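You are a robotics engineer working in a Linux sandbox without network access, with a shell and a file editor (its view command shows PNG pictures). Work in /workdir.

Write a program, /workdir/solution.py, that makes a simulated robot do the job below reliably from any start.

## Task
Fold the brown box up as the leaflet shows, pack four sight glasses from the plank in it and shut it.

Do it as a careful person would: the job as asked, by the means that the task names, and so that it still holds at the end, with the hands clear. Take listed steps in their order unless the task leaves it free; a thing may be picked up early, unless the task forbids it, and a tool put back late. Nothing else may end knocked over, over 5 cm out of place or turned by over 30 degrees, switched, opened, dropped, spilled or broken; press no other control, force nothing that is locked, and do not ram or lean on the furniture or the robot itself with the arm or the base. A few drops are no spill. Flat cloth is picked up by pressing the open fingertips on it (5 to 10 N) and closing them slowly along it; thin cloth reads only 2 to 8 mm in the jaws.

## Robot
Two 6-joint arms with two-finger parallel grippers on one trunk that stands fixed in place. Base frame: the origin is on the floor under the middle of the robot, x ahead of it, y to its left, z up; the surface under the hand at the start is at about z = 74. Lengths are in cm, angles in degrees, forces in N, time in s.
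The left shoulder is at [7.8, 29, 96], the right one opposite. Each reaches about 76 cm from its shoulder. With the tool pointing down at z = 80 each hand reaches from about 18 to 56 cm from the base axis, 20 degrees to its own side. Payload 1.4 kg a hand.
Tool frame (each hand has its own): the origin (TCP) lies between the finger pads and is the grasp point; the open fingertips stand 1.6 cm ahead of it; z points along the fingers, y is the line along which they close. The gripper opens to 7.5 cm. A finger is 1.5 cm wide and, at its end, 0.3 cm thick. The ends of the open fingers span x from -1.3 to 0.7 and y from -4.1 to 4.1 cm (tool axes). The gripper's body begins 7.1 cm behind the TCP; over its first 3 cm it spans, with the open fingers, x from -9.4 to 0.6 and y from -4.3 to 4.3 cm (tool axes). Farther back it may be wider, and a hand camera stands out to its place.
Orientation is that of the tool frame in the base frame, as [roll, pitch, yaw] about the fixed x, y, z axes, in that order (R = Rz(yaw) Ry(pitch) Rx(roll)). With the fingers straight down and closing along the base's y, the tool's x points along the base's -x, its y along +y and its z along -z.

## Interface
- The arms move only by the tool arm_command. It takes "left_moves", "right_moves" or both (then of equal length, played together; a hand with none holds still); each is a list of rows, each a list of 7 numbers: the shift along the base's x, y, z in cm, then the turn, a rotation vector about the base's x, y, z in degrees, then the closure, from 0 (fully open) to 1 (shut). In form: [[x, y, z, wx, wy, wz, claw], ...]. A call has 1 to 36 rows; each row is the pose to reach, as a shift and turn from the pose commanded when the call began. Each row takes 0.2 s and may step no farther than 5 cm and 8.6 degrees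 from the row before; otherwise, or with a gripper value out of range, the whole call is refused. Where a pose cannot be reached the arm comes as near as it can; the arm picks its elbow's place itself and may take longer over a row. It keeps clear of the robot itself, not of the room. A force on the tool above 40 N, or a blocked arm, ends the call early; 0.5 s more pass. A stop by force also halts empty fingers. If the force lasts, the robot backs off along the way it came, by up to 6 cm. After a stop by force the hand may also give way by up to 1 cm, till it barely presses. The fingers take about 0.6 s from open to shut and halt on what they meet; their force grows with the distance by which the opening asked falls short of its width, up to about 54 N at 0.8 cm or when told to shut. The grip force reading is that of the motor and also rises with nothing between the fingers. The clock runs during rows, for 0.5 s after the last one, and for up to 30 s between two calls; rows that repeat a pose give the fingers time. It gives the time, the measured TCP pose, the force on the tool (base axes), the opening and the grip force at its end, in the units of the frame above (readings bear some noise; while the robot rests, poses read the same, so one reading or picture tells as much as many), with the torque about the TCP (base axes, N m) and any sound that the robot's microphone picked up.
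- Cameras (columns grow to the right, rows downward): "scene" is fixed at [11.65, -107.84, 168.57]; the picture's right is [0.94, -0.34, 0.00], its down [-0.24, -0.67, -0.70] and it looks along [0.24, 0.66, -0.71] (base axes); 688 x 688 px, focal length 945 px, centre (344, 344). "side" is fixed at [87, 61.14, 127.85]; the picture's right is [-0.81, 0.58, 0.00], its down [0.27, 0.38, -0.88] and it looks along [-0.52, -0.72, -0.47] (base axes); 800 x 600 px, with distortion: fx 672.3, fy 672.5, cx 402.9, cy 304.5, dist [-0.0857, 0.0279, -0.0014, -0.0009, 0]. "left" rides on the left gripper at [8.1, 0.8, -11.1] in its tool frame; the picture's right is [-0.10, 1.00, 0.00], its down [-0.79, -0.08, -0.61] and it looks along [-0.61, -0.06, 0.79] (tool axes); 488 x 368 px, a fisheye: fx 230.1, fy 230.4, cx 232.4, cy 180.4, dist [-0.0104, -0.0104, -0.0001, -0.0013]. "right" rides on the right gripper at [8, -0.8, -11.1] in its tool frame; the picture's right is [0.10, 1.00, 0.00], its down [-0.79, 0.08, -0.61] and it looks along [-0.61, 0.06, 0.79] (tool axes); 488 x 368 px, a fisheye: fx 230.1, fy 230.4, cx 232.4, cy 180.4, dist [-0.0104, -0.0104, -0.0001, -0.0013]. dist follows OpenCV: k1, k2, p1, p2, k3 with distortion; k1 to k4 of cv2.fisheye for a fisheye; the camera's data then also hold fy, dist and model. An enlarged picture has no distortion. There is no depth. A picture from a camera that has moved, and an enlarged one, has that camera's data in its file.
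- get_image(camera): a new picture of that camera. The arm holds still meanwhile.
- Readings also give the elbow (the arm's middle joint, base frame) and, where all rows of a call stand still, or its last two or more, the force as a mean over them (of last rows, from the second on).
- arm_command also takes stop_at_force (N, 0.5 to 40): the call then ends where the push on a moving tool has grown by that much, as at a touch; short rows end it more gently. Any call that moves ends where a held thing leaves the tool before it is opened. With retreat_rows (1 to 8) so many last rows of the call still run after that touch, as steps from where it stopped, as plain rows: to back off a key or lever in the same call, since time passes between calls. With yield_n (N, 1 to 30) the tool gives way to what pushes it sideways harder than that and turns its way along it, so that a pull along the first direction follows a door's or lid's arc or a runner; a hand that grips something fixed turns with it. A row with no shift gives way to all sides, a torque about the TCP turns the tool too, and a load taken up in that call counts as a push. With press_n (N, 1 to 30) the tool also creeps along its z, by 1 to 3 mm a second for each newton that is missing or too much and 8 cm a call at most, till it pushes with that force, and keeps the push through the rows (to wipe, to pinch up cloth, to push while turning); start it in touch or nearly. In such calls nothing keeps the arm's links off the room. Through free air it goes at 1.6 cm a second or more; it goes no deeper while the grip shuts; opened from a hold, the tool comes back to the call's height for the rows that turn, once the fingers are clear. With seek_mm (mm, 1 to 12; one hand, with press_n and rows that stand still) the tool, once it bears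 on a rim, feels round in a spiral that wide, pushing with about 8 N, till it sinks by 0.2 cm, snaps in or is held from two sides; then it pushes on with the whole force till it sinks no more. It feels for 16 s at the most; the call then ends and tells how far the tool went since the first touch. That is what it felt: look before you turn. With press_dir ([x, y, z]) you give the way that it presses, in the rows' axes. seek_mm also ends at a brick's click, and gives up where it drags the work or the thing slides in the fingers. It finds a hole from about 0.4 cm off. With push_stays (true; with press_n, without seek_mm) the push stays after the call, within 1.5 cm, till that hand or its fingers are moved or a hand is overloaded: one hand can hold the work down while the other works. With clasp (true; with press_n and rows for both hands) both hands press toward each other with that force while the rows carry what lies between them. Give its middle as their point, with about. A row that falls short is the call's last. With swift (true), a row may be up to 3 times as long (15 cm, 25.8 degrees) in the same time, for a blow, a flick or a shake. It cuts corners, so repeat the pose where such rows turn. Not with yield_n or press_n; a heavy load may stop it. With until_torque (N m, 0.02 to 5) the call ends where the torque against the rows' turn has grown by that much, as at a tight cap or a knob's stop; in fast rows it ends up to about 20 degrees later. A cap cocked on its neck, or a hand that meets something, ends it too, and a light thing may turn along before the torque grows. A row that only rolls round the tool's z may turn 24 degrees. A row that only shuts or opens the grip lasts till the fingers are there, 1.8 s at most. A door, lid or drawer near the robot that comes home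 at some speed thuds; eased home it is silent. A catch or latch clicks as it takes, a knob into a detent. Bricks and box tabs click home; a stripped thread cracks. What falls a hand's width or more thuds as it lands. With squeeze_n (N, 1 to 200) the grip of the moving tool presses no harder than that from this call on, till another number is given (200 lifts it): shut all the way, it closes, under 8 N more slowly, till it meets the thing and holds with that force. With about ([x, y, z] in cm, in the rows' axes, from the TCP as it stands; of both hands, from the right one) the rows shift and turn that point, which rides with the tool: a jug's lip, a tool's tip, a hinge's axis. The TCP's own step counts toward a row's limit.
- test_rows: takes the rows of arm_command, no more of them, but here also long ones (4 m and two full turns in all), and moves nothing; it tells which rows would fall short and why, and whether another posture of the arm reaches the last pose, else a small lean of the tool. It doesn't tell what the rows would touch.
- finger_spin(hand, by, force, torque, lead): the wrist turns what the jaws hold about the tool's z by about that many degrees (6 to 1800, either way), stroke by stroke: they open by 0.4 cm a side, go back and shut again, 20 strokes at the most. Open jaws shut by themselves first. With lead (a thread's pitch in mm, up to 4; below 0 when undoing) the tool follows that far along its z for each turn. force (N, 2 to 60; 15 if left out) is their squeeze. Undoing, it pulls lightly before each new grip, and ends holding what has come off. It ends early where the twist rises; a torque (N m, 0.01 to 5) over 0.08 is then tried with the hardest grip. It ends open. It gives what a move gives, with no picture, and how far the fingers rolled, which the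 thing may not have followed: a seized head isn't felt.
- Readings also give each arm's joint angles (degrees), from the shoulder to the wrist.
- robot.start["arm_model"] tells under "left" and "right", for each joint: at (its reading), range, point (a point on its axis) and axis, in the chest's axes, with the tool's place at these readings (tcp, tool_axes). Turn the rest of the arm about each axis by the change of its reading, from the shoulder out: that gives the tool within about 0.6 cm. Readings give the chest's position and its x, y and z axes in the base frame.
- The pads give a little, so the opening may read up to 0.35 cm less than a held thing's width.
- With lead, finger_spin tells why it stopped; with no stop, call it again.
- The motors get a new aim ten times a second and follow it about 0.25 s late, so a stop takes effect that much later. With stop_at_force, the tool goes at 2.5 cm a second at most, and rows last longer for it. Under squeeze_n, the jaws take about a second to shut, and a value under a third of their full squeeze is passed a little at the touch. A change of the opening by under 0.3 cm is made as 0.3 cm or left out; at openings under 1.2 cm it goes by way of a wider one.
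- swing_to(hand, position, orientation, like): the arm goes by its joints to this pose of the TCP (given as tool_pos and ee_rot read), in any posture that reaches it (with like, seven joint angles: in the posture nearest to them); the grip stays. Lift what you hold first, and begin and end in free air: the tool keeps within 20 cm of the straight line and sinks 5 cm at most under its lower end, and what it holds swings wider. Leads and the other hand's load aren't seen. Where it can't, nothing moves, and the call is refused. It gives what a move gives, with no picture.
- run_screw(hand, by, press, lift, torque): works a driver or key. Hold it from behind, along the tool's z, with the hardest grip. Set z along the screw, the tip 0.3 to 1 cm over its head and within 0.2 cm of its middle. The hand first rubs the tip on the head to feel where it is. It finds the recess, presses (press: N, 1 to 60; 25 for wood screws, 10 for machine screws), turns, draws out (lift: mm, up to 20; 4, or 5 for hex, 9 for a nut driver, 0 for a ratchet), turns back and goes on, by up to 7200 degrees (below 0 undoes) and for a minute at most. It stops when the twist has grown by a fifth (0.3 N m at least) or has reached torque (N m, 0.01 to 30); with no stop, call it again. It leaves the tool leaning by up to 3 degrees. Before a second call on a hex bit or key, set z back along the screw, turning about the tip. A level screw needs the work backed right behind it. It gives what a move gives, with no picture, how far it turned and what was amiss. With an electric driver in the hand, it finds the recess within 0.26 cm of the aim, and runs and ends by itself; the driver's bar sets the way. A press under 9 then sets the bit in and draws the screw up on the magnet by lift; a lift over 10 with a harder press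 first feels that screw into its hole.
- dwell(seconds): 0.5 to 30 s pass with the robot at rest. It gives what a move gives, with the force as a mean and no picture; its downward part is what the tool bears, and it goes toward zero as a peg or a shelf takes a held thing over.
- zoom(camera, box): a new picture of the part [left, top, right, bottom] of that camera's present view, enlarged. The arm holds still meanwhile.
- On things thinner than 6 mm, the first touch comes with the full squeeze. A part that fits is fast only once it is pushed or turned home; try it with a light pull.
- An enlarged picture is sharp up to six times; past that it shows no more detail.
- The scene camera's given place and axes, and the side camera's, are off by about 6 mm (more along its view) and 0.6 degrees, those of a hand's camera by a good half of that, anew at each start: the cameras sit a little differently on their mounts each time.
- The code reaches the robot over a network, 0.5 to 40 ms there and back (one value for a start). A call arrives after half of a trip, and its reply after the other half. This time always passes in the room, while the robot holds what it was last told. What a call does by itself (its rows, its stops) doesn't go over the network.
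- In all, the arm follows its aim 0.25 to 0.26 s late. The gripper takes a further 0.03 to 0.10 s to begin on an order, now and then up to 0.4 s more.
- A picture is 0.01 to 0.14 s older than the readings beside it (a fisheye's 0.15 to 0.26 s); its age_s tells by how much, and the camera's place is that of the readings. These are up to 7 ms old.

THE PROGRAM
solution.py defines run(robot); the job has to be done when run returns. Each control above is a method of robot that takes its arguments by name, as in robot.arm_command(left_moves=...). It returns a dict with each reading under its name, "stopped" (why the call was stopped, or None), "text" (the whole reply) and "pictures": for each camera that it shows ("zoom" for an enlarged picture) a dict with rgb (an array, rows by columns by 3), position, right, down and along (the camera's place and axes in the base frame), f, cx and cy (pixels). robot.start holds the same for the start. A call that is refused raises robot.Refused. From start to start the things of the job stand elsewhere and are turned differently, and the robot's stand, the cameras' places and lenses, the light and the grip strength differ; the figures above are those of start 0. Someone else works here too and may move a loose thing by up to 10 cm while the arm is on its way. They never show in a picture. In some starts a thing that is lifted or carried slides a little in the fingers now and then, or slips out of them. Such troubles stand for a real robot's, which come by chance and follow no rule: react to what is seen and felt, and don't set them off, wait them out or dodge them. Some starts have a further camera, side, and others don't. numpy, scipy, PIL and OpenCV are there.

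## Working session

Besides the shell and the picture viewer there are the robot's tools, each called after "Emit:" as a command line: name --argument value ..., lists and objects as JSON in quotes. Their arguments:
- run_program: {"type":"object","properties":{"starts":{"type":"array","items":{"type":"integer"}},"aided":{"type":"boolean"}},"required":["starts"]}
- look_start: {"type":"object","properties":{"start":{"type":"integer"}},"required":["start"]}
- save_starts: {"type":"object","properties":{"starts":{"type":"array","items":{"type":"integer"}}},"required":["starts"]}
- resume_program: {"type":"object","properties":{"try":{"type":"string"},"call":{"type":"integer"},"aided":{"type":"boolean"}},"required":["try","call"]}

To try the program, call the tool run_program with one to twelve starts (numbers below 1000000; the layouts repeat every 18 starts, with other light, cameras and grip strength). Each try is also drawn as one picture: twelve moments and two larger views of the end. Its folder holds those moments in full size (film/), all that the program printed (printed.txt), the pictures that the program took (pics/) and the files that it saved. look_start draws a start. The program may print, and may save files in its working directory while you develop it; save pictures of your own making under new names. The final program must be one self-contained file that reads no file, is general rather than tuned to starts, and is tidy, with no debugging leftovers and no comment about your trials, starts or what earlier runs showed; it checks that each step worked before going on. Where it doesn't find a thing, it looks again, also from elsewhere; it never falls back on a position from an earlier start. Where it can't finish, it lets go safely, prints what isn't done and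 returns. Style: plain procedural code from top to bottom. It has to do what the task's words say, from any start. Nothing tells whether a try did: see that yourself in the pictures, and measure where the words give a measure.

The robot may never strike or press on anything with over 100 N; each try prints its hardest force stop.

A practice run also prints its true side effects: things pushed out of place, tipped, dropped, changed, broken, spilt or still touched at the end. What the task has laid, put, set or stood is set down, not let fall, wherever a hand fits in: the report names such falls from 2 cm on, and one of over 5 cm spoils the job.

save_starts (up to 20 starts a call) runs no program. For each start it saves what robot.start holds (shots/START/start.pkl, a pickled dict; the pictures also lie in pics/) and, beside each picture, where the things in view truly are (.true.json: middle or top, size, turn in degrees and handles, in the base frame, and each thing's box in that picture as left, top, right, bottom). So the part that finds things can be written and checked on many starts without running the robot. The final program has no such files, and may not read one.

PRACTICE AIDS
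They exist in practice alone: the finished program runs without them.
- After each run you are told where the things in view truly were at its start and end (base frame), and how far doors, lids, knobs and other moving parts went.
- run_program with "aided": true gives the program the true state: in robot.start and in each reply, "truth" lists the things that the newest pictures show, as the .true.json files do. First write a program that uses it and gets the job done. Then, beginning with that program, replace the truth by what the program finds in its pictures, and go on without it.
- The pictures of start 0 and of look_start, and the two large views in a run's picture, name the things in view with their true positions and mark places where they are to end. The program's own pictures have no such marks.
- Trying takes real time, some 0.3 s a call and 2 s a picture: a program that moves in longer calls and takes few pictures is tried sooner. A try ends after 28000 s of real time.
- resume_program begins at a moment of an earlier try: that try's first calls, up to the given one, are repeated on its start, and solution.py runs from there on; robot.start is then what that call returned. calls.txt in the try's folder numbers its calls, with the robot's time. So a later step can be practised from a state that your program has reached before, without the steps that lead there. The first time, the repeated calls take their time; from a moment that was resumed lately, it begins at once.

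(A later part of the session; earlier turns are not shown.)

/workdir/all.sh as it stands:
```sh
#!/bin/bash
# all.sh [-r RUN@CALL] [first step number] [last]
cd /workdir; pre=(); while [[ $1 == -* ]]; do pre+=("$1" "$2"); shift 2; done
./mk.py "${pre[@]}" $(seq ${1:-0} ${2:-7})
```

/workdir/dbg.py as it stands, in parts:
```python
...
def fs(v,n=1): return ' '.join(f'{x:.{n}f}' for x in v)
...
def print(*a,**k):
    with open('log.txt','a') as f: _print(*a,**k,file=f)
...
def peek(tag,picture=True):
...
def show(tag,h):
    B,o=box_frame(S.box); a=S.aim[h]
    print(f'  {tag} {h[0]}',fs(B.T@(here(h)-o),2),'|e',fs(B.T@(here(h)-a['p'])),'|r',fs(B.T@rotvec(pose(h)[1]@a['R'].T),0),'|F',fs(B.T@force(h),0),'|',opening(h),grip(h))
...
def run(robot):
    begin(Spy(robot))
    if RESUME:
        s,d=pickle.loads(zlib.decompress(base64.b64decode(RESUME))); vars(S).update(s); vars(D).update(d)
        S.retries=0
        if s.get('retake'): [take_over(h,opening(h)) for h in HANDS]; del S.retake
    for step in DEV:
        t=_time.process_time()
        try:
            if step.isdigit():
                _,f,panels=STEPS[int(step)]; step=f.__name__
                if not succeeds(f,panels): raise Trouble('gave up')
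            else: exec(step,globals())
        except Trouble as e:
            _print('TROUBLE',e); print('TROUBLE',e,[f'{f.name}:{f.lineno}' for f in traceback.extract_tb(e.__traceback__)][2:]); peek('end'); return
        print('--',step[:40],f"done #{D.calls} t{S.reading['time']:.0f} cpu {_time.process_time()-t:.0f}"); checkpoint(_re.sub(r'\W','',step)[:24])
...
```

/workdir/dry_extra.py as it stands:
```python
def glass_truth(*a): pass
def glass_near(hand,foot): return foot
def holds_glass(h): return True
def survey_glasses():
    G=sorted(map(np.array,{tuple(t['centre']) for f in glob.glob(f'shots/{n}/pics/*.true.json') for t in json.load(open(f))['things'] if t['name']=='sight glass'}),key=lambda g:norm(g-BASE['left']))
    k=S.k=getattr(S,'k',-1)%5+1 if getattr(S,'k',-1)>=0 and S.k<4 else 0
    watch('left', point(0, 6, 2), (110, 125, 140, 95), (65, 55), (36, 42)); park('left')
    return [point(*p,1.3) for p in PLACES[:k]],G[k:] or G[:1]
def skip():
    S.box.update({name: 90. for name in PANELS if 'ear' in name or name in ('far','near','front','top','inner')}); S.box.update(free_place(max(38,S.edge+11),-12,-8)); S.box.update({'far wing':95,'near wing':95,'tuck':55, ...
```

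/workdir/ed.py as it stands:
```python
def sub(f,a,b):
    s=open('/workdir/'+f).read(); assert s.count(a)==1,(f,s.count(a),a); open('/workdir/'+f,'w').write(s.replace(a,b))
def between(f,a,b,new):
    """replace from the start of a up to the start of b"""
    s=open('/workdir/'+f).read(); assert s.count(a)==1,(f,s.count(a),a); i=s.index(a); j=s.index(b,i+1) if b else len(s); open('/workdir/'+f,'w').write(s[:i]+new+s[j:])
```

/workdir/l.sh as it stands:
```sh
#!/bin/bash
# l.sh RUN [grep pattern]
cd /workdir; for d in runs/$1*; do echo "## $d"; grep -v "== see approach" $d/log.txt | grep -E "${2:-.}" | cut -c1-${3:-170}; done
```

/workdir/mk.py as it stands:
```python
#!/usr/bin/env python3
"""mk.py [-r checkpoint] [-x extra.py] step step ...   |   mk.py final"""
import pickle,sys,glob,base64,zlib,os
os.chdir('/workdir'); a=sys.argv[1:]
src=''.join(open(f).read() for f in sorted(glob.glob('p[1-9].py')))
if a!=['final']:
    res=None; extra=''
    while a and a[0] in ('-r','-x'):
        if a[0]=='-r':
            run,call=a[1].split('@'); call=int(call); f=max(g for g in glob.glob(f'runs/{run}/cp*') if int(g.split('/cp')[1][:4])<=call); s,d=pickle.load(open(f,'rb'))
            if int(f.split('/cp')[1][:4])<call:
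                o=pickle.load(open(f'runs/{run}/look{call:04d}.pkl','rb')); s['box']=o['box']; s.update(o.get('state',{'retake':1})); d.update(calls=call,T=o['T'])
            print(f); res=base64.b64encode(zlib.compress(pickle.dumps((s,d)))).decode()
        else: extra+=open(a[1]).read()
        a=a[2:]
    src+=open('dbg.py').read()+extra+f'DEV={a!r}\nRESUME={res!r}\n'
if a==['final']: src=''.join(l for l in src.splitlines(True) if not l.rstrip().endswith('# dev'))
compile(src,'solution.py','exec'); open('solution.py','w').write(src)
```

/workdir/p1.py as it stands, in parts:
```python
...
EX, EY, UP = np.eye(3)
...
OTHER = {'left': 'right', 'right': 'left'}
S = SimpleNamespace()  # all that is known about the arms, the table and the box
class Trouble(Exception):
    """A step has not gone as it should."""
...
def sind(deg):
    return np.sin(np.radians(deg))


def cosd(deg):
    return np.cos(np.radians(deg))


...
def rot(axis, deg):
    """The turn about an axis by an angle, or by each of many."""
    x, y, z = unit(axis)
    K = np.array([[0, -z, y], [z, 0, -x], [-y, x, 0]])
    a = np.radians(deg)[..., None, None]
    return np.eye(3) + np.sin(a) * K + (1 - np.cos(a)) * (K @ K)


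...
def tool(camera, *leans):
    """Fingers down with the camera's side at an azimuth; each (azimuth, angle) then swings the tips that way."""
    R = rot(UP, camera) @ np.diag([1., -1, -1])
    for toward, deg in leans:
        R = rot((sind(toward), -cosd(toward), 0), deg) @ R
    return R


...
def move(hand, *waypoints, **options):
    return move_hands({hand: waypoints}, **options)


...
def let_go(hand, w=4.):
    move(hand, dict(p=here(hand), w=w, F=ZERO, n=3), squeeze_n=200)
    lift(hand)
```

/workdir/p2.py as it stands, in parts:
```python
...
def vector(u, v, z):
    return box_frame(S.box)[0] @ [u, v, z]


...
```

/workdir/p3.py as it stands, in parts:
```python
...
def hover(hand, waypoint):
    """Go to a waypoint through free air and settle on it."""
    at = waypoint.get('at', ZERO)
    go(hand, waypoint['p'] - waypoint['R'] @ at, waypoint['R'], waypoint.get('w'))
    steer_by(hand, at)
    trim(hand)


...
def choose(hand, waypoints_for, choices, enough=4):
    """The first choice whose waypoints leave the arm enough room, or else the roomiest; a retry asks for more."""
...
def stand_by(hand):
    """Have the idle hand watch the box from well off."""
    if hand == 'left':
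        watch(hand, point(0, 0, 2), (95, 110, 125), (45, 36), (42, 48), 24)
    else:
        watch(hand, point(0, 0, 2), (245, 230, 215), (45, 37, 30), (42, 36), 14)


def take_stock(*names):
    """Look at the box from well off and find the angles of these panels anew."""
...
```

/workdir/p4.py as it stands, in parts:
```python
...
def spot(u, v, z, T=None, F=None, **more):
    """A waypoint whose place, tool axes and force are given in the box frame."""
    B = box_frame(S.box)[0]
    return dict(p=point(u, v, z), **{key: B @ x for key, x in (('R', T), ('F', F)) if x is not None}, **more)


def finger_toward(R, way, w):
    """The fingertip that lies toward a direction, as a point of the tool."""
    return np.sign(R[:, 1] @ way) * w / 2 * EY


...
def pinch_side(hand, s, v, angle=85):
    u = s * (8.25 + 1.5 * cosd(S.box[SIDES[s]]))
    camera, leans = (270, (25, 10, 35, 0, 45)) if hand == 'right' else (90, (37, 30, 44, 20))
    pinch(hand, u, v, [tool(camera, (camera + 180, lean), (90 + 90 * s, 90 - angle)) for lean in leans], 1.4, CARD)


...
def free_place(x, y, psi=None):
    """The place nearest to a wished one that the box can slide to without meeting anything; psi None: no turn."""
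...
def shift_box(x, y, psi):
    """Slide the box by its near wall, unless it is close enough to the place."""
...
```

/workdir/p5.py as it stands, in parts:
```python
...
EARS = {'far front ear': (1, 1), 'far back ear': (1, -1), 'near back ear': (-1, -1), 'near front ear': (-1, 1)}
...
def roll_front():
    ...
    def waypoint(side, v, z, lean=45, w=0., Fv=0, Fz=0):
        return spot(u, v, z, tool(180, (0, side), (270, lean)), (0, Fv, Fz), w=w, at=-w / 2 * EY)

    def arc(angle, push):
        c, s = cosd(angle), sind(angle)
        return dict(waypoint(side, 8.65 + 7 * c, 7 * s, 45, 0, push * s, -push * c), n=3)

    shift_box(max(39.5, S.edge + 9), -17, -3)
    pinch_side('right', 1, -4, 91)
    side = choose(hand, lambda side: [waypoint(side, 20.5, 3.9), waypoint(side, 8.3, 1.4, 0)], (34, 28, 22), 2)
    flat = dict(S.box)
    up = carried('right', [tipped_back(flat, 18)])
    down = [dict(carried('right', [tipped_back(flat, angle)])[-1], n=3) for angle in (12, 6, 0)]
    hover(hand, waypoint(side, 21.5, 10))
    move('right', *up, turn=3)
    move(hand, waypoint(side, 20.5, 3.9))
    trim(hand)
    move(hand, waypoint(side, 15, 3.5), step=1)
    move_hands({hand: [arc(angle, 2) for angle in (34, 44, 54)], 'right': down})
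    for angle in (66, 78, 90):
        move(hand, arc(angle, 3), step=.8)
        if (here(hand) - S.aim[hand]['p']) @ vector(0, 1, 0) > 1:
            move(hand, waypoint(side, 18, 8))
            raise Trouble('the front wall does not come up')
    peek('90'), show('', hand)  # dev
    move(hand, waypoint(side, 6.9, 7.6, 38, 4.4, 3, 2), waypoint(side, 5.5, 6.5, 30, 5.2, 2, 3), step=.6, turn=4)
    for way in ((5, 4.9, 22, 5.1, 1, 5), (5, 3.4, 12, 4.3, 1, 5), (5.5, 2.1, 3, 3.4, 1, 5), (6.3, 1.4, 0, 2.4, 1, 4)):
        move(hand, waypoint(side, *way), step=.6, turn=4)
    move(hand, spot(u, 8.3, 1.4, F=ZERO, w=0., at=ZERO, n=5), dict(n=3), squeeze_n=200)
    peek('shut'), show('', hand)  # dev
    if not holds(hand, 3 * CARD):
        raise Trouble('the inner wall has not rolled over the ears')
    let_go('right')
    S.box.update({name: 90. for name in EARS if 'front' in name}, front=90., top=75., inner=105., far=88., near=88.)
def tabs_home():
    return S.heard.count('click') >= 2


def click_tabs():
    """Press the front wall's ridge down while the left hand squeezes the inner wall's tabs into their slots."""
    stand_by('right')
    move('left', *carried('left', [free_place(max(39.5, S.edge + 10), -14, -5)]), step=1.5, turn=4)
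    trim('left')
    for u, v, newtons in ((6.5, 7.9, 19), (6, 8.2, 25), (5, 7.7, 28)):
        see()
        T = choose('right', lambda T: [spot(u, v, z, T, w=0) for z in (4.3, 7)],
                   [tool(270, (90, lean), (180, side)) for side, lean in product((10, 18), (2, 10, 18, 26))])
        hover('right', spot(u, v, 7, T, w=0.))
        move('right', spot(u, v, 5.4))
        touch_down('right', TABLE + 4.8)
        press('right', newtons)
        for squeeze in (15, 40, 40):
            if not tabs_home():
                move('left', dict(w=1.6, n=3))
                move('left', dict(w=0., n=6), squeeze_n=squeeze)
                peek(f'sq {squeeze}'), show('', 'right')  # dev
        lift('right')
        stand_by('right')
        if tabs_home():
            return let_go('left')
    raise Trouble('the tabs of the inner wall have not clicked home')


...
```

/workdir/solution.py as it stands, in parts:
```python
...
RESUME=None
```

```bash
cd /workdir && cat dd.sh; cat dry.py | head -90; cat ed.py; sed -n '/-- raise_side/,$p' runs/099_start7/log.txt | grep -v "see approach" | head -34 | cut -c1-150
```

```text
#!/bin/bash
export OMP_NUM_THREADS=1 OPENBLAS_NUM_THREADS=1; cd /workdir; s=$1; shift; n=$#; a="${@:1:$((n/2))}"; b="${@:$((n/2+1))}"
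python3 dry.py "$s" $a > /tmp/d1 2>&1 & python3 dry.py "$s" $b > /tmp/d2 2>&1; wait; cat /tmp/d1 /tmp/d2 | cut -c1-330 | awk '/^ /{k=$1 $4; if(s[k]++<1) print; next} {delete s; print}'
"""dry.py 'steps' starts... : kinematic dry run"""
exec(open('/workdir/t.py').read())
import traceback
def fs(v,n=1): return ' '.join(f'{x:.{n}f}' for x in v)
def where(): return ' '.join(f'{f.name}:{f.lineno}' for f in traceback.extract_stack() if f.filename[:2] in ('p4','p5','p6','p7'))
worst={}
class Fake:
    class Refused(Exception): pass
    def __init__(s,start): s.start=start; s.r={k:v for k,v in start.items() if k not in ('pictures','arm_model')}; s.r['stopped']=None
    def arm_command(s,**k):
        q={}
        for h in HANDS:
            p,R=read_pose(h,s.r); m=k.get(h+'_moves')
            if not m: continue
            m=np.array(m); Rs=from_rotvec(m[:,3:6])@R; tcp=p-1.6*R[:,2]+m[:,:3]; q[h]=solve(h,tcp+1.6*Rs[...,2],Rs,0)
            s.r[h+'_tool_pos']=list(tcp[-1]); s.r[h+'_ee_rot']=list(Rotation.from_matrix(Rs[-1]).as_euler('xyz',degrees=True)); s.r[h+'_opening']=max(OPEN*(1-m[-1,6]),.5); s.r[h+'_finger_force']=0
            w=where(); a=worst.setdefault((w,h),[9,9,0]); rr=reach_room(h,q[h]); a[2]=q[h][np.argmin(rr)] if rr.min()<a[0] else a[2]; a[0]=min(a[0],rr.min()); a[1]=min(a[1],arm_gap(h,q[h],OPEN*(1-m[:,6].mean())).min())
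        return dict(s.r)
    def dwell(s,**k): return dict(s.r)
def see(*a,**k): return []
def flap_angle(v,n): return S.box[n]
def peek(*a): pass
def show(*a): pass
def touch_down(hand,z): move(hand,dict(p=S.aim[hand]['p']-UP))
def press(hand,n,tries=0): move(hand,dict(F=n*UP)); S.heard+='click click'*(n==19)
def trim(*a): pass
def keep_pressing(hand,n): return n*UP
def load_centre(h): return ZERO
_pw,_bw=prise_wall,bend_wall
def prise_wall(s,e): _pw(s,e); S.box[SIDES[s]]=15; S.box['x']-=s
def bend_wall(s,e,d): _bw(s,e,d); S.box[SIDES[s]]+=33; S.box['x']-=s
_print=print
exec(open('dry_extra.py').read())
for n in sys.argv[2:]:
    st,th=shot(n); t=th['brown box']; S.error={n:np.zeros(15) for n in (*HANDS,'scene','side')}
    views=[make_view(k,p,st) for k,p in st['pictures'].items()]
    begin(Fake(st)); S.box.update(x=t['centre'][0],y=t['centre'][1],z=0.,psi=t['yaw']%360-180); map_table(views); TH=th
    real=glob.glob(f'runs/*_start{n}/cp*calibrate*')
    if real: s=pickle.load(open(sorted(real)[-1],'rb'))[0]; S.clear,S.edge=s['clear'],s['edge']
    else:
        cells=np.stack([*np.indices(MAP_SHAPE)*MAP_STEP+MAP_ORIGIN[:,None,None]],-1); gl=[t['centre'][:2] for f in glob.glob(f'shots/{n}/pics/*.true.json') for t in json.load(open(f))['things'] if t['name']=='sight glass']
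        pl=[t['centre'][:2] for f in glob.glob(f'shots/{n}/pics/*.true.json') for t in json.load(open(f))['things'] if 'plug' in t['name']]
        d=cdist(cells.reshape(-1,2),gl).min(1)-4.5
        if pl: d=np.minimum(d,cdist(cells.reshape(-1,2),pl).min(1)-1)
        d=np.minimum(d,S.edge+39-cells[...,0].ravel())
        S.clear=np.float32(d.clip(0).reshape(MAP_SHAPE))
    worst.clear(); out=[]; print=lambda *a,**k:out.extend(a) if type(a[0])==list or a[0] in FLAPS else 0
    park('right')
    for step in sys.argv[1].split(';'):
        try: exec(step)
        except Trouble as e: out.append(f'TROUBLE {e} {[f"{f.name}:{f.lineno}" for f in traceback.extract_tb(e.__traceback__)][2:]}'); break
        out.append(fs([S.box[k] for k in ('x','y','psi')],0)+' |')
    print=_print; print(n,'edge',S.edge,*out)
    for (w,h),a in worst.items():
        if a[0]<1.5 or a[1]<.8: print('     ',h[0],fs(a[:2]),w,'q',fs(a[2],0))
def sub(f,a,b):
    s=open('/workdir/'+f).read(); assert s.count(a)==1,(f,s.count(a),a); open('/workdir/'+f,'w').write(s.replace(a,b))
def between(f,a,b,new):
    """replace from the start of a up to the start of b"""
    s=open('/workdir/'+f).read(); assert s.count(a)==1,(f,s.count(a),a); i=s.index(a); j=s.index(b,i+1) if b else len(s); open('/workdir/'+f,'w').write(s[:i]+new+s[j:])
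-- raise_side_walls done #464 t555 cpu 24
  pinch l -8.22 5.94 1.50 |e 0.1 -0.1 0.1 |r -0 -0 0 |F -0 -0 2 | 0.22 53.8
  ear r 7.66 5.90 1.79 |e 2.2 0.5 0.5 |r 1 -4 0 |F -3 0 1 | 3.59 0.0
== bent #477 t586 box 39.0 -20.2 -3 tilt 2 F 72 Ffe 150
  ear r 7.01 -4.82 1.94 |e 1.6 0.6 0.6 |r 1 -4 1 |F -4 0 2 | 3.59 0.1
== bent #484 t602 box 39.3 -19.1 0 (e 0.05 0.22 -0.1) F 78 Ffe 75 Fbe 160
  ear r -6.27 -4.74 1.47 |e -0.8 0.6 0.2 |r 2 2 0 |F 4 -1 0 | 3.59 0.0
== bent #489 t613 box 39.4 -19.0 0 (e -0.05 0.12 -0.1) F 74 Fbe 81 Nbe 172
  pinch r -8.14 -5.03 1.53 |e 0.2 -0.0 0.1 |r -0 -0 -0 |F -1 -1 -0 | 0.22 54.4
  ear l -6.27 5.19 1.61 |e -0.8 -0.2 0.3 |r -1 2 -1 |F -1 3 2 | 3.59 0.1
== bent #508 t646 box 39.7 -19.2 0 (e 0.02 0.18 -0.1) Nfe 157
== see take_stock:827 #517 t659 box 39.7 -19.2 0 (e 0.29 0.00 -0.5)
== stock #517 t659 box 39.7 -19.2 0 (e 0.29 0.00 -0.5)
-- turn_ears_in done #517 t659 cpu 8
  pinch r 8.37 -3.72 1.69 |e -0.2 0.3 0.3 |r 1 1 -1 |F 2 -0 -0 | 0.22 53.4
Trouble: the front wall does not come up
['make_front:1344', 'roll_front:1299']
== trouble #541 t700 box 39.3 -18.7 1 (e 0.87 -0.44 -1.3) F 89 fr 7 top 22
== see take_stock:827 #550 t714 box 39.3 -18.7 1 (e 0.29 0.08 -0.3) top 22(12) in 0(8)
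== stock #550 t714 box 39.3 -18.7 1 (e 0.29 0.08 -0.3) top 22(12) in 0(8)
  pinch r -8.10 -4.95 1.33 |e 0.3 0.1 -0.1 |r -0 -1 0 |F -1 1 -0 | 0.22 54.5
  ear l -6.64 6.83 0.96 |e -1.2 1.4 -0.3 |r 4 3 1 |F -1 7 5 | 3.54 0.2
== bent #562 t740 box 39.9 -19.6 -1 (e -0.26 0.89 1.8) Nfe 134 fr 4 top 13
== see take_stock:827 #571 t753 box 39.6 -19.0 1 (e 0.24 0.04 -0.2) in 0(8)
== stock #571 t753 box 39.6 -19.0 1 (e 0.24 0.04 -0.2) in 0(8)
  pinch r 8.58 -3.95 1.33 |e 0.0 0.1 -0.1 |r 0 -0 -0 |F -3 -1 1 | 0.22 53.2
== 90 #596 t786 box 39.3 -18.6 2 (e 0.69 -0.40 -0.9) F 89 fr 7 top 40
   l -3.90 8.01 7.54 |e 0.1 -0.6 0.5 |r -2 -1 -1 |F -1 3 1 | 0.0 41.2
== shut #603 t794 box 39.3 -18.6 2 tilt 1 Nfe 92
   l -4.10 8.45 0.81 |e -0.1 0.2 -0.6 |r 1 0 -1 |F 1 -4 0 | 0.19 54.0
Trouble: the inner wall has not rolled over the ears
['make_front:1344', 'roll_front:1307']
== trouble #604 t794 box 39.3 -18.6 2 tilt 1
== see take_stock:827 #613 t810 box 39.3 -18.6 2 (e -0.01 0.15 0.3) N 80(85) top 40(53) in -0(13)
```

```bash
cd /workdir && for d in runs/099_start* ; do echo $d $(stat -c %y $d/look0002.pkl | cut -c12-19) $(stat -c %y $d/log.txt | cut -c12-19) $(wc -l < $d/trace.txt); done; nproc; cat dry_extra.py; df -h /workdir | tail -1
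python3 - <<'E'
exec(open('/workdir/ed.py').read())
between('p5.py',"EARS = {","def roll_front",'''EARS = {'near back ear': (-1, -1), 'far back ear': (1, -1), 'near front ear': (-1, 1), 'far front ear': (1, 1)}
EAR_IN = 66  # the least angle of an ear that has gone in


def sweep_ear(name):
    """One hand holds a side wall while the other swings its ear in with the pad of an open finger."""
    (s, end), w = EARS[name], 3.6
    hand = 'left' if end > 0 else 'right'

    def waypoint(T, angle, up=0, off=0):
        normal = np.array([s * cosd(angle), end * sind(angle), 0])
        behind = off + 1.2 * abs(sind(angle)) + .7 * max(0, -cosd(angle))
        u, v, _ = 4.1 * np.array([-s * sind(angle), end * cosd(angle), 0]) + behind * normal
        z, push = np.interp(angle, (45, 105, 150), (1.2, 2, 1.3)), np.interp(angle, (0, 15, 155), (0, 1.5, 4))
        return spot(s * 8.55 + u, end * 8.33 + v, z + up, T, push * normal, w=w, at=finger_toward(T, s * EX, w))

    stand_by(hand)
    pinch_side(OTHER[hand], s, -5 * end, 83)
    T = choose(hand, lambda T: [waypoint(T, angle, up) for angle in (0, 75, 160) for up in (0, 5.7)],
               [tool(90 * end - yaw, (-90 * end, lean), (90 + 90 * s, side))
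                for side, yaw, lean in product((8, -4), (0, 10, -10, 20), (33, 40, 26))])
    hover(hand, waypoint(T, 0, 5.7, 1.5))
    move(hand, waypoint(T, 0, 0, 1.8), *(waypoint(T, angle) for angle in range(0, 161, 16)), dict(n=4), step=1)
    show('ear', hand), peek('bent')  # dev
    move(hand, waypoint(T, 110), waypoint(T, 95, 5.7), step=2)
    S.box[name] = 85.
    stand_by(hand)
    let_go(OTHER[hand])


def turn_ears_in():
    out = [name for name in EARS if S.box[name] < EAR_IN]
    if not out or S.box['front'] > 40:
        return
    for name in out:
        shift_box(max(39.5, S.edge + 9), -17, -3)
        sweep_ear(name)
    take_stock(*EARS)
    if min(S.box[name] for name in EARS) < EAR_IN:
        raise Trouble('an ear has not gone in')


''')
E
cat >> dry_extra.py <<'E'
def walls():
    S.box.update(near=80.,far=80.); S.box.update(free_place(max(42, S.edge + 10), -18, -6)); stand_by('left')
E
time ./dd.sh "walls();turn_ears_in()" 0 1 2 3 4 5 6 7 8 9 10 11 12 13 14 15 16 17
```

```text
runs/099_start10 08:25:56 08:59:18 939
runs/099_start11 08:25:58 09:04:28 1133
runs/099_start12 08:26:33 08:56:53 980
runs/099_start13 08:25:59 08:55:56 919
runs/099_start5 08:25:57 08:47:48 640
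runs/099_start7 08:26:34 08:49:30 694
2
def glass_truth(*a): pass
def glass_near(hand,foot): return foot
def holds_glass(h): return True
def survey_glasses():
    G=sorted(map(np.array,{tuple(t['centre']) for f in glob.glob(f'shots/{n}/pics/*.true.json') for t in json.load(open(f))['things'] if t['name']=='sight glass'}),key=lambda g:norm(g-BASE['left']))
    k=S.k=getattr(S,'k',-1)%5+1 if getattr(S,'k',-1)>=0 and S.k<4 else 0
    watch('left', point(0, 6, 2), (110, 125, 140, 95), (65, 55), (36, 42)); park('left')
    return [point(*p,1.3) for p in PLACES[:k]],G[k:] or G[:1]
def skip():
    S.box.update({name: 90. for name in PANELS if 'ear' in name or name in ('far','near','front','top','inner')}); S.box.update(free_place(max(38,S.edge+11),-12,-8)); S.box.update({'far wing':95,'near wing':95,'tuck':55,'back':24}); stand_by('left'); stand_by('right')
/dev/vda        252G  5.6G   76G   7% /
0 edge 20.0 42 -18 -16 | 38 -19 -8 |
      l 0.0 9.0 turn_ears_in:41 sweep_ear:22 pinch_side:56 pinch:36 approach:25 q -39 75 26 59 -40 -49
1 edge 24.0 42 -18 -6 | 40 -17 -3 |
      l 0.0 9.0 turn_ears_in:41 sweep_ear:22 pinch_side:56 pinch:36 approach:25 q -36 74 26 57 -39 -46
2 edge 25.5 42 -18 -6 | 40 -17 -3 |
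      l 0.0 9.0 turn_ears_in:41 sweep_ear:22 pinch_side:56 pinch:36 approach:25 q -36 74 26 57 -39 -46
3 edge 20.0 42 -18 -6 | 40 -17 -3 |
      l 0.0 9.0 turn_ears_in:41 sweep_ear:22 pinch_side:56 pinch:36 approach:25 q -36 74 26 57 -39 -46
4 edge 24.5 41 -25 -6 | 41 -25 -6 |
      l 0.0 9.0 turn_ears_in:41 sweep_ear:22 pinch_side:56 pinch:36 approach:25 q -42 76 26 54 -39 -43
5 edge 14.0 41 -13 -26 | 38 -16 -23 |
      l -0.0 9.0 turn_ears_in:41 sweep_ear:22 pinch_side:56 pinch:36 approach:25 q -38 75 26 73 -45 -70
6 edge 25.0 45 -13 32 | 40 -17 -3 |
      l -0.0 9.0 turn_ears_in:41 sweep_ear:22 pinch_side:56 pinch:36 approach:25 q -36 74 26 57 -38 -46
7 edge 15.5 42 -19 -6 | 40 -19 -3 |
      l -0.0 9.0 turn_ears_in:41 sweep_ear:22 pinch_side:56 pinch:36 approach:25 q -38 75 26 56 -39 -44
8 edge 25.5 42 -18 -6 | 40 -17 -3 |
      l 0.0 9.0 turn_ears_in:41 sweep_ear:22 pinch_side:56 pinch:36 approach:25 q -36 74 26 57 -39 -46
9 edge 20.5 42 -21 -1 | 40 -21 -3 |
      l -0.0 9.0 turn_ears_in:41 sweep_ear:22 pinch_side:56 pinch:36 approach:25 q -40 75 26 54 -38 -42
10 edge 24.0 42 -19 -6 | 40 -19 -3 |
      l -0.0 9.0 turn_ears_in:41 sweep_ear:22 pinch_side:56 pinch:36 approach:25 q -38 75 26 56 -39 -44
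11 edge 20.0 42 -21 -6 | 40 -20 -8 |
      l 0.0 9.0 turn_ears_in:41 sweep_ear:22 pinch_side:56 pinch:36 approach:25 q -39 75 26 58 -40 -49
12 edge 25.0 42 -22 -1 | 40 -22 -3 |
      l 0.0 9.0 turn_ears_in:41 sweep_ear:22 pinch_side:56 pinch:36 approach:25 q -40 75 26 54 -38 -41
13 edge 30.5 42 -21 -6 | 40 -21 -3 |
      l 0.0 9.0 turn_ears_in:41 sweep_ear:22 pinch_side:56 pinch:36 approach:25 q -40 75 26 54 -38 -42
14 edge 15.0 41 -18 -6 | 41 -18 -6 |
      l 0.0 9.0 turn_ears_in:41 sweep_ear:22 pinch_side:56 pinch:36 approach:25 q -36 75 26 59 -41 -50
15 edge 24.5 42 -18 -6 | 40 -17 -3 |
      l 0.0 9.0 turn_ears_in:41 sweep_ear:22 pinch_side:56 pinch:36 approach:25 q -36 74 26 57 -39 -46
16 edge 23.0 42 -25 -1 | 40 -25 -3 |
      l 0.0 9.0 turn_ears_in:41 sweep_ear:22 pinch_side:56 pinch:36 approach:25 q -43 75 26 52 -37 -39
17 edge 29.5 42 -18 -6 | 40 -17 -3 |
      l 0.0 9.0 turn_ears_in:41 sweep_ear:22 pinch_side:56 pinch:36 approach:25 q -36 74 26 57 -39 -46
real	0m59.089s
user	1m32.917s
sys	0m19.844s
```

```bash
cd /workdir && python3 - <<'E'
exec(open('/workdir/ed.py').read())
between('p5.py',"EARS = {","def roll_front",'''EARS = {'far back ear': (1, -1), 'near back ear': (-1, -1), 'near front ear': (-1, 1), 'far front ear': (1, 1)}
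EAR_IN = 66  # the least angle of an ear that has gone in


def sweep_ear(hand, name):
    """Swing an ear in with the pad of an open finger, which lifts it a little where it has to pass onto the base."""
    (s, end), w = EARS[name], 3.6
    angles = np.linspace(0, 155 + 5 * end, 11)

    def waypoint(T, angle, up=0, off=0):
        normal = np.array([s * cosd(angle), end * sind(angle), 0])
        behind = off + 1.2 * abs(sind(angle)) + .7 * max(0, -cosd(angle))
        u, v, _ = 4.1 * np.array([-s * sind(angle), end * cosd(angle), 0]) + behind * normal
        z, push = np.interp(angle, (45, 105, 150), (1.2, 2, 1.3)), np.interp(angle, (0, 15, 155), (0, 1.5, 4))
        return spot(s * 8.55 + u, end * 8.33 + v, z + up, T, push * normal, w=w, at=finger_toward(T, s * EX, w))

    T = choose(hand, lambda T: [waypoint(T, angle, up) for angle in angles[::5] for up in (0, 5.7)],
               [tool(90 * end - yaw, (-90 * end, lean), (90 + 90 * s, side))
                for side, yaw, lean in product((8, -4), (0, 10, -10, 20), (33, 40, 26))])
    print(['T', name, fs(T[:, 2], 2), fs(T[:, 1], 2)])  # dev
    hover(hand, waypoint(T, 0, 5.7, 1.5))
    move(hand, waypoint(T, 0, 0, 1.8), *(waypoint(T, angle) for angle in angles), dict(n=4), step=1)
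    show('ear', hand), peek('bent')  # dev
    move(hand, waypoint(T, 110), waypoint(T, 95, 5.7), step=2)
    S.box[name] = 85.


def turn_ears_in():
    """One hand holds a side wall while the other swings in the ears that are still out."""
    out = [name for name in EARS if S.box[name] < EAR_IN]
    if not out or S.box['front'] > 40:
        return
    for hand, s, v, names in (('right', -1, 6, ('far back ear', 'near back ear')),
                              ('left', -1, -5, ('near front ear',)), ('left', 1, -5, ('far front ear',))):
        if set(names) & set(out):
            shift_box(max(39.5, S.edge + 9), -17, -3)
            stand_by(hand)
            pinch_side(OTHER[hand], s, v, 83)
            for name in names:
                if name in out:
                    sweep_ear(hand, name)
            stand_by(hand)
            let_go(OTHER[hand])
    take_stock(*EARS)
    if min(S.box[name] for name in EARS) < EAR_IN:
        raise Trouble('an ear has not gone in')


''')
E
time ./dd.sh "walls();turn_ears_in()" 0 4 5 7 13 16
```

```text
0 edge 20.0 42 -18 -16 | ['T', 'far back ear', '-0.12 0.54 -0.83', '-0.99 -0.00 0.14'] ['T', 'near back ear', '0.12 0.54 -0.83', '-0.99 -0.00 -0.14'] ['T', 'near front ear', '-0.05 -0.64 -0.76', '0.97 0.13 -0.18'] ['T', 'far front ear', '0.05 -0.64 -0.76', '0.92 -0.26 0.28'] 38 -19 -8 |
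4 edge 24.5 41 -25 -6 | ['T', 'far back ear', '-0.12 0.54 -0.83', '-0.99 -0.00 0.14'] ['T', 'near back ear', '0.12 0.54 -0.83', '-0.99 0.15 -0.04'] ['T', 'near front ear', '-0.05 -0.64 -0.76', '0.97 0.13 -0.18'] ['T', 'far front ear', '0.05 -0.64 -0.76', '0.92 -0.26 0.28'] 41 -25 -6 |
5 edge 14.0 41 -13 -26 | ['T', 'far back ear', '-0.12 0.54 -0.83', '-0.99 -0.00 0.14'] ['T', 'near back ear', '-0.06 0.54 -0.84', '-1.00 -0.00 0.07'] ['T', 'near front ear', '-0.05 -0.64 -0.76', '0.97 0.13 -0.18'] ['T', 'far front ear', '0.05 -0.64 -0.76', '0.92 -0.26 0.28'] 38 -16 -23 |
      l -0.0 3.0 turn_ears_in:45 sweep_ear:25 q -32 75 26 69 -38 -99
7 edge 15.5 42 -19 -6 | ['T', 'far back ear', '-0.12 0.54 -0.83', '-0.99 -0.00 0.14'] ['T', 'near back ear', '0.12 0.54 -0.83', '-0.99 -0.00 -0.14'] ['T', 'near front ear', '-0.05 -0.64 -0.76', '0.97 0.13 -0.18'] ['T', 'far front ear', '0.05 -0.64 -0.76', '0.92 -0.26 0.28'] 40 -19 -3 |
13 edge 30.5 42 -21 -6 | ['T', 'far back ear', '-0.12 0.54 -0.83', '-0.99 -0.00 0.14'] ['T', 'near back ear', '0.12 0.54 -0.83', '-0.99 -0.00 -0.14'] ['T', 'near front ear', '-0.05 -0.64 -0.76', '0.97 0.13 -0.18'] ['T', 'far front ear', '0.05 -0.64 -0.76', '0.92 -0.26 0.28'] 40 -21 -3 |
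16 edge 23.0 42 -25 -1 | ['T', 'far back ear', '-0.12 0.54 -0.83', '-0.99 -0.00 0.14'] ['T', 'near back ear', '0.12 0.54 -0.83', '-0.99 0.15 -0.04'] ['T', 'near front ear', '-0.05 -0.64 -0.76', '0.97 0.13 -0.18'] ['T', 'far front ear', '0.05 -0.64 -0.76', '0.92 -0.26 0.28'] 40 -25 -3 |
real	0m17.469s
user	0m24.566s
sys	0m6.195s
```

```bash
cd /workdir && sed -n '463,466p' runs/099_start7/calls.txt | cut -c1-150; python3 - <<'E'
exec(open('/workdir/ed.py').read())
sub('p5.py',"    pinch_side('right', 1, -4, 91)\n","    pinch_side('right', 1, -4, 83)\n")
sub('p5.py',"    peek('90'), show('', hand)  # dev\n","    move('right', spot(8.25, -4, 1.4, R=rot(vector(0, 1, 0), -8) @ S.aim['right']['R']))\n    peek('90'), show('', hand)  # dev\n")
sub('p5.py',"""            move(hand, waypoint(side, 18, 8))
""","""            move(hand, waypoint(side, 18, 8))
""")
sub('p5.py',"""    if not tabs_home():
        turn_ears_in()
""","""    if not tabs_home():
        if S.retries and S.box['front'] < 40:
            S.box.update({'near front ear': 0., 'far front ear': 0.})
        turn_ears_in()
""")
E
grep -n "def spot" -A4 p4.py
```

```text
463 555.5 s get_image
464 555.5 s get_image
465 562.9 s arm_command
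466 567.1 s arm_command
5:def spot(u, v, z, T=None, F=None, **more):
6-    """A waypoint whose place, tool axes and force are given in the box frame."""
7-    B = box_frame(S.box)[0]
8-    return dict(p=point(u, v, z), **{key: B @ x for key, x in (('R', T), ('F', F)) if x is not None}, **more)
9-
```

```bash
cd /workdir && python3 - <<'E'
exec(open('/workdir/ed.py').read())
sub('p5.py',"""            S.box.update({'near front ear': 0., 'far front ear': 0.})
""","""            S.box.update({name: min(S.box[name], EAR_IN - 1) for name in EARS if 'front' in name})
""")
sub('mk.py',"res=None;","res={};")
sub('mk.py',"print(f); res=base64","when=float(next(l for l in open(f'runs/{run}/calls.txt') if l.split()[0]==str(call)).split()[1]); print(f,when); res[when]=base64")
sub('dbg.py',"base64.b64decode(RESUME)","base64.b64decode(RESUME[min(RESUME,key=lambda t:abs(t-robot.start['time']))])")
E
./all.sh -r 099_start7@464 -r 099_start12@781 -r 099_start5@470 2 3
```

```text
runs/099_start7/cp0464_raise_side_walls.pkl 555.5
runs/099_start12/cp0781_raise_side_walls.pkl 938.0
runs/099_start5/cp0470_raise_side_walls.pkl 568.8
```

Emit:
resume_program --try "099_start7" --call 464 --aided true

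```text
start 7: the program ran to its end; ended at 777 s after 130 calls; force stops 1, the hardest at 44 N; side effects: none; picture: runs/100_start7/film.png
truly, at the start (base frame, cm): brown box middle [33.7, -23.3, 74.1], turned 150.0 degrees; sight glass middle [45.6, 5.4, 75.8], turned 116.0 degrees; brown box inside top [33.6, -23.5, 74.3], turned 150.0 degrees; sight glass middle [29.6, 6.7, 75.8], turned 36.0 degrees; sight glass middle [21.6, 7.3, 75.8], turned -4.0 degrees; sight glass middle [37.6, 6.1, 75.8], turned 76.0 degrees; plank middle [33.6, 6.4, 74.4], turned -94.0 degrees; brown box right side middle [24.7, -18.2, 74.1], turned to 0.0 degrees (shut 90.0, open 0.0); brown box right front ear middle [30.3, -8.6, 74.1], turned to -0.0 degrees (shut 90.0, open 0.0); brown box front wall middle [39.1, -13.9, 74.1], turned to -0.0 degrees (shut 90.0, open 0.0); brown box wall top middle [40.3, -11.8, 74.1], turned to -0.0 degrees (shut 90.0, open 0.0); brown box inner wall middle [41.6, -9.7, 74.1], turned to 0.0 degrees (shut 90.0, open 0.0); brown box right back ear middle [19.4, -27.5, 74.1], turned to 0.0 degrees (shut 90.0, open 0.0); brown box back wall middle [28.3, -32.7, 74.1], turned to -0.0 degrees (shut 90.0, open 0.0); duster middle [54.8, 16.9, 76.0], its own corners [[43.0, 17.4, 74.1], [55.1, 22.8, 74.1], [66.0, 8.9, 76.5], [62.8, 18.3, 75.8]], 21% lying open; brown box left side middle [42.6, -28.5, 74.1], turned to 0.0 degrees (shut 90.0, open 0.0)
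truly, at the end (base frame, cm): brown box middle [37.8, -13.3, 74.1], turned 174.0 degrees; sight glass middle [45.6, 5.4, 75.8], turned 116.0 degrees; brown box inside top [37.7, -13.4, 74.3], turned 174.0 degrees; sight glass middle [29.6, 6.7, 75.8], turned 36.0 degrees; sight glass middle [21.6, 7.3, 75.8], turned -4.0 degrees; sight glass middle [37.6, 6.1, 75.8], turned 76.0 degrees; brown box wall top middle [38.6, -5.0, 78.5], turned to 87.4 degrees (shut 90.0, open 0.0); brown box right front ear middle [33.1, -4.4, 76.3], turned to 89.5 degrees (shut 90.0, open 0.0); brown box inner wall middle [38.5, -5.3, 76.4], turned to 91.7 degrees (shut 90.0, open 0.0); brown box front wall middle [38.6, -4.6, 76.3], turned to 89.3 degrees (shut 90.0, open 0.0); brown box right side middle [29.6, -12.5, 76.3], turned to 89.1 degrees (shut 90.0, open 0.0); plank middle [33.6, 6.4, 74.4], turned -94.0 degrees; brown box left side middle [45.9, -14.1, 76.3], turned to 89.0 degrees (shut 90.0, open 0.0); brown box right back ear middle [31.2, -21.0, 76.3], turned to 90.2 degrees (shut 90.0, open 0.0); brown box left back ear middle [42.6, -22.3, 76.3], turned to 85.1 degrees (shut 90.0, open 0.0); brown box back wall middle [36.7, -24.0, 74.2], turned to 1.0 degrees (shut 90.0, open 0.0)
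truly, parts that move: brown box right side turns from 90 (shut) to 0 (open) degrees: 0 at the start, 0 to 139.7 on the way, 89.1 at the end; brown box right front ear turns from 90 (shut) to 0 (open) degrees: -0 at the start, -11.2 to 162.7 on the way, 89.5 at the end; brown box front wall turns from 90 (shut) to 0 (open) degrees: -0 at the start, -0 to 91.1 on the way, 89.3 at the end; brown box wall top turns from 90 (shut) to 0 (open) degrees: -0 at the start, -0.1 to 95.9 on the way, 87.4 at the end; brown box inner wall turns from 90 (shut) to 0 (open) degrees: 0 at the start, -0.1 to 107.9 on the way, 91.7 at the end; brown box right back ear turns from 90 (shut) to 0 (open) degrees: 0 at the start, -12.3 to 170.3 on the way, 90.2 at the end; brown box back wall turns from 90 (shut) to 0 (open) degrees: -0 at the start, -2.5 to 15.6 on the way, 1 at the end; brown box left side turns from 90 (shut) to 0 (open) degrees: 0 at the start, 0 to 136 on the way, 89 at the end
```

Emit:
resume_program --try "099_start5" --call 470 --aided true

```text
start 5: the program ran to its end; ended at 874 s after 169 calls; force stops 7, the hardest at 40 N; side effects: none; picture: runs/101_start5/film.png
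truly, at the start (base frame, cm): brown box middle [34.1, -11.3, 74.1], turned 148.0 degrees; sight glass middle [38.9, 15.9, 75.8], turned 80.0 degrees; brown box inside top [34.1, -11.4, 74.3], turned 148.0 degrees; sight glass middle [22.9, 15.8, 75.8], turned 0.0 degrees; sight glass middle [30.9, 15.9, 75.8], turned 40.0 degrees; sight glass middle [46.9, 16.0, 75.8], turned 120.0 degrees; brown box right side middle [25.4, -5.9, 74.1], turned to 0.0 degrees (shut 90.0, open 0.0); brown box front wall middle [39.8, -2.1, 74.1], turned to -0.0 degrees (shut 90.0, open 0.0); plank middle [34.9, 15.9, 74.4], turned -90.0 degrees; brown box right front ear middle [31.1, 3.5, 74.1], turned to -0.0 degrees (shut 90.0, open 0.0); brown box wall top middle [41.1, 0.0, 74.1], turned to -0.0 degrees (shut 90.0, open 0.0); brown box back wall middle [28.5, -20.5, 74.1], turned to -0.0 degrees (shut 90.0, open 0.0); brown box left side middle [42.9, -16.7, 74.1], turned to 0.0 degrees (shut 90.0, open 0.0); brown box inner wall middle [42.4, 2.1, 74.1], turned to 0.0 degrees (shut 90.0, open 0.0); brown box right back ear middle [19.7, -15.1, 74.1], turned to 0.0 degrees (shut 90.0, open 0.0); brown box left front ear middle [48.7, -7.3, 74.1], turned to -0.0 degrees (shut 90.0, open 0.0)
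truly, at the end (base frame, cm): brown box middle [41.2, -15.4, 74.2], turned 153.0 degrees; sight glass middle [38.9, 15.9, 75.8], turned 80.0 degrees; brown box inside top [41.2, -15.5, 74.3], turned 153.0 degrees; sight glass middle [22.9, 15.8, 75.8], turned 0.0 degrees; sight glass middle [30.9, 15.9, 75.8], turned 40.0 degrees; sight glass middle [46.9, 16.0, 75.8], turned 120.0 degrees; plank middle [34.9, 15.9, 74.4], turned -90.0 degrees; brown box lid middle [31.6, -34.2, 74.1], turned to 0.0 degrees (shut 90.0, open 0.0); brown box left lid wing middle [39.8, -38.7, 74.2], turned to 0.2 degrees (shut 90.0, open 0.0); brown box lid flap middle [27.1, -42.9, 74.2], turned to 0.0 degrees (shut 90.0, open 0.0); brown box right lid wing middle [23.1, -30.2, 74.2], turned to 0.2 degrees (shut 90.0, open 0.0); brown box right back ear middle [31.9, -20.3, 76.6], turned to 82.5 degrees (shut 90.0, open 0.0); brown box left back ear middle [42.7, -25.6, 76.6], turned to 87.1 degrees (shut 90.0, open 0.0); brown box back wall middle [36.3, -25.0, 74.2], turned to -0.0 degrees (shut 90.0, open 0.0); white plug middle [44.6, -41.5, 74.6], turned -90.0 degrees; brown box right front ear middle [40.1, -4.8, 76.6], turned to 76.7 degrees (shut 90.0, open 0.0)
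truly, parts that move: brown box right side turns from 90 (shut) to 0 (open) degrees: 0 at the start, 0 to 142 on the way, 82.3 at the end; brown box front wall turns from 90 (shut) to 0 (open) degrees: -0 at the start, -0.7 to 0.9 on the way, 0.1 at the end; brown box right front ear turns from 90 (shut) to 0 (open) degrees: -0 at the start, -16.9 to 146.8 on the way, 76.7 at the end; brown box wall top turns from 90 (shut) to 0 (open) degrees: -0 at the start, -0.5 to 1 on the way, -0.5 at the end; brown box back wall turns from 90 (shut) to 0 (open) degrees: -0 at the start, -1.3 to 5 on the way, -0 at the end; brown box left side turns from 90 (shut) to 0 (open) degrees: 0 at the start, 0 to 141.6 on the way, 83 at the end; brown box inner wall turns from 90 (shut) to 0 (open) degrees: 0 at the start, -0.1 to 1.1 on the way, 1.1 at the end; brown box right back ear turns from 90 (shut) to 0 (open) degrees: 0 at the start, -17 to 157.1 on the way, 82.5 at the end
TROUBLE gave up
```

```bash
cd /workdir; for d in runs/10[01]*; do echo $d $(stat -c %y $d/log.txt | cut -c12-19); done; ./l.sh 10[01] '^(==|Trou|\[|--|   [SH]|   h)' 140 | grep -v "^\['T'"
```

```text
runs/100_start7 09:30:51
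runs/101_start5 09:53:04
## runs/100_start7
== bent #478 t583 box 38.9 -19.1 -1 (e 0.46 0.21 0.8) F 77 Fbe 162
== bent #485 t596 box 39.3 -18.9 0 (e 0.06 0.01 -0.2) F 74 Fbe 86 Nbe 170
== bent #501 t628 box 39.4 -19.0 0 (e 0.12 0.05 -0.4) Nfe 163
== bent #521 t672 box 39.6 -19.2 1 (e 0.21 0.25 -1.1) F 83 Ffe 172
== see take_stock:827 #530 t687 box 39.6 -19.2 1 (e 0.23 0.01 -0.4)
== stock #530 t687 box 39.6 -19.2 1 (e 0.23 0.01 -0.4)
-- turn_ears_in done #530 t687 cpu 8
== 90 #554 t721 box 38.7 -19.2 2 (e 1.24 -0.00 -1.2) F 89 Nfe 90 fr 90 top 4 in 3
== shut #561 t730 box 38.9 -19.2 2 (e 1.04 -0.00 -1.2) N 89 Ffe 90 top 72 in 108
== see click_tabs:1326 #570 t741 box 37.9 -13.8 -6 tilt 1
   heard click, click succeeds:1742 make_front:1351 click_tabs:1335
== sq 15 #589 t763 box 37.7 -13.4 -7 (e 0.64 -0.45 1.2) top 89 in 92
-- make_front done #594 t777 cpu 6
## runs/101_start5
== bent #483 t599 box 40.4 -14.8 -28 (e -1.01 0.55 0.7) F 79 Fbe 165
== bent #490 t612 box 40.4 -14.7 -27 (e -1.01 0.45 -0.3) F 76 Fbe 87 Nbe 157
== bent #508 t652 box 40.6 -15.1 -28 (e -1.11 1.06 1.9) Nfe 147
   STOP 526 stopped in row 1 (left hand): the force on the tool passed i succeeds:1742 turn_ears_in:1267 sweep_ear:1247 hover:779 trim:327
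   STOP 527 stopped in row 4 (left hand): the force on the tool passed i succeeds:1742 turn_ears_in:1267 sweep_ear:1248
== bent #528 t688 box 40.5 -14.9 -27 (e -0.78 0.75 1.0) F 83 Nfe 77
== see take_stock:827 #537 t705 box 40.5 -14.9 -27 (e -0.87 0.68 1.0) Nfe 77(85)
== stock #537 t705 box 40.5 -14.9 -27 (e -0.87 0.68 1.0)
Trouble: an ear has not gone in
['turn_ears_in:1272']
== trouble #538 t705 box 40.5 -14.9 -27 (e -0.87 0.68 1.0)
== see take_stock:827 #547 t715 box 40.5 -14.9 -27 (e -0.92 0.57 1.0)
== stock #547 t715 box 40.5 -14.9 -27 (e -0.92 0.57 1.0)
   STOP 557 stopped in row 30 (left hand): the force on the tool passed  succeeds:1742 turn_ears_in:1267 sweep_ear:1247 hover:777 go:771
   STOP 558 stopped in row 4 (left hand): the force on the tool passed i succeeds:1742 turn_ears_in:1267 sweep_ear:1248
== bent #559 t737 box 40.7 -15.0 -27 (e -0.91 0.52 0.8)
== see take_stock:827 #568 t754 box 40.7 -15.0 -27 (e -0.92 0.62 1.2)
== stock #568 t754 box 40.7 -15.0 -27 (e -0.92 0.62 1.2)
Trouble: an ear has not gone in
['turn_ears_in:1272']
== trouble #569 t754 box 40.7 -15.0 -27 (e -0.92 0.62 1.2)
== see take_stock:827 #578 t764 box 40.7 -15.0 -27 (e -0.87 0.71 1.3)
== stock #578 t764 box 40.7 -15.0 -27 (e -0.87 0.71 1.3)
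   STOP 589 stopped in row 31 (left hand): the force on the tool passed  succeeds:1742 turn_ears_in:1267 sweep_ear:1247 hover:777 go:771
== bent #591 t796 box 41.0 -15.4 -27 (e -0.97 0.91 1.1)
== see take_stock:827 #600 t813 box 40.9 -15.2 -27 (e -0.91 0.62 1.1)
== stock #600 t813 box 40.9 -15.2 -27 (e -0.91 0.62 1.1)
Trouble: an ear has not gone in
['turn_ears_in:1272']
== trouble #601 t813 box 40.9 -15.2 -27 (e -0.91 0.62 1.1)
== see take_stock:827 #610 t823 box 40.9 -15.2 -27 (e -0.94 0.51 1.1)
== stock #610 t823 box 40.9 -15.2 -27 (e -0.94 0.51 1.1)
   STOP 622 stopped in row 31 (left hand): the force on the tool passed  succeeds:1742 turn_ears_in:1267 sweep_ear:1247 hover:777 go:771
   STOP 623 stopped in row 7 (left hand): the force on the tool passed i succeeds:1742 turn_ears_in:1267 sweep_ear:1248
== bent #624 t850 box 41.2 -15.4 -27 (e -1.02 0.55 0.8)
== see take_stock:827 #633 t868 box 41.2 -15.4 -27 (e -0.84 0.64 0.7)
== stock #633 t868 box 41.2 -15.4 -27 (e -0.84 0.64 0.7)
Trouble: an ear has not gone in
['turn_ears_in:1272']
== trouble #634 t868 box 41.2 -15.4 -27 (e -0.84 0.64 0.7)
== end #639 t874 box 41.2 -15.4 -27 (e -0.84 0.64 0.7)
```

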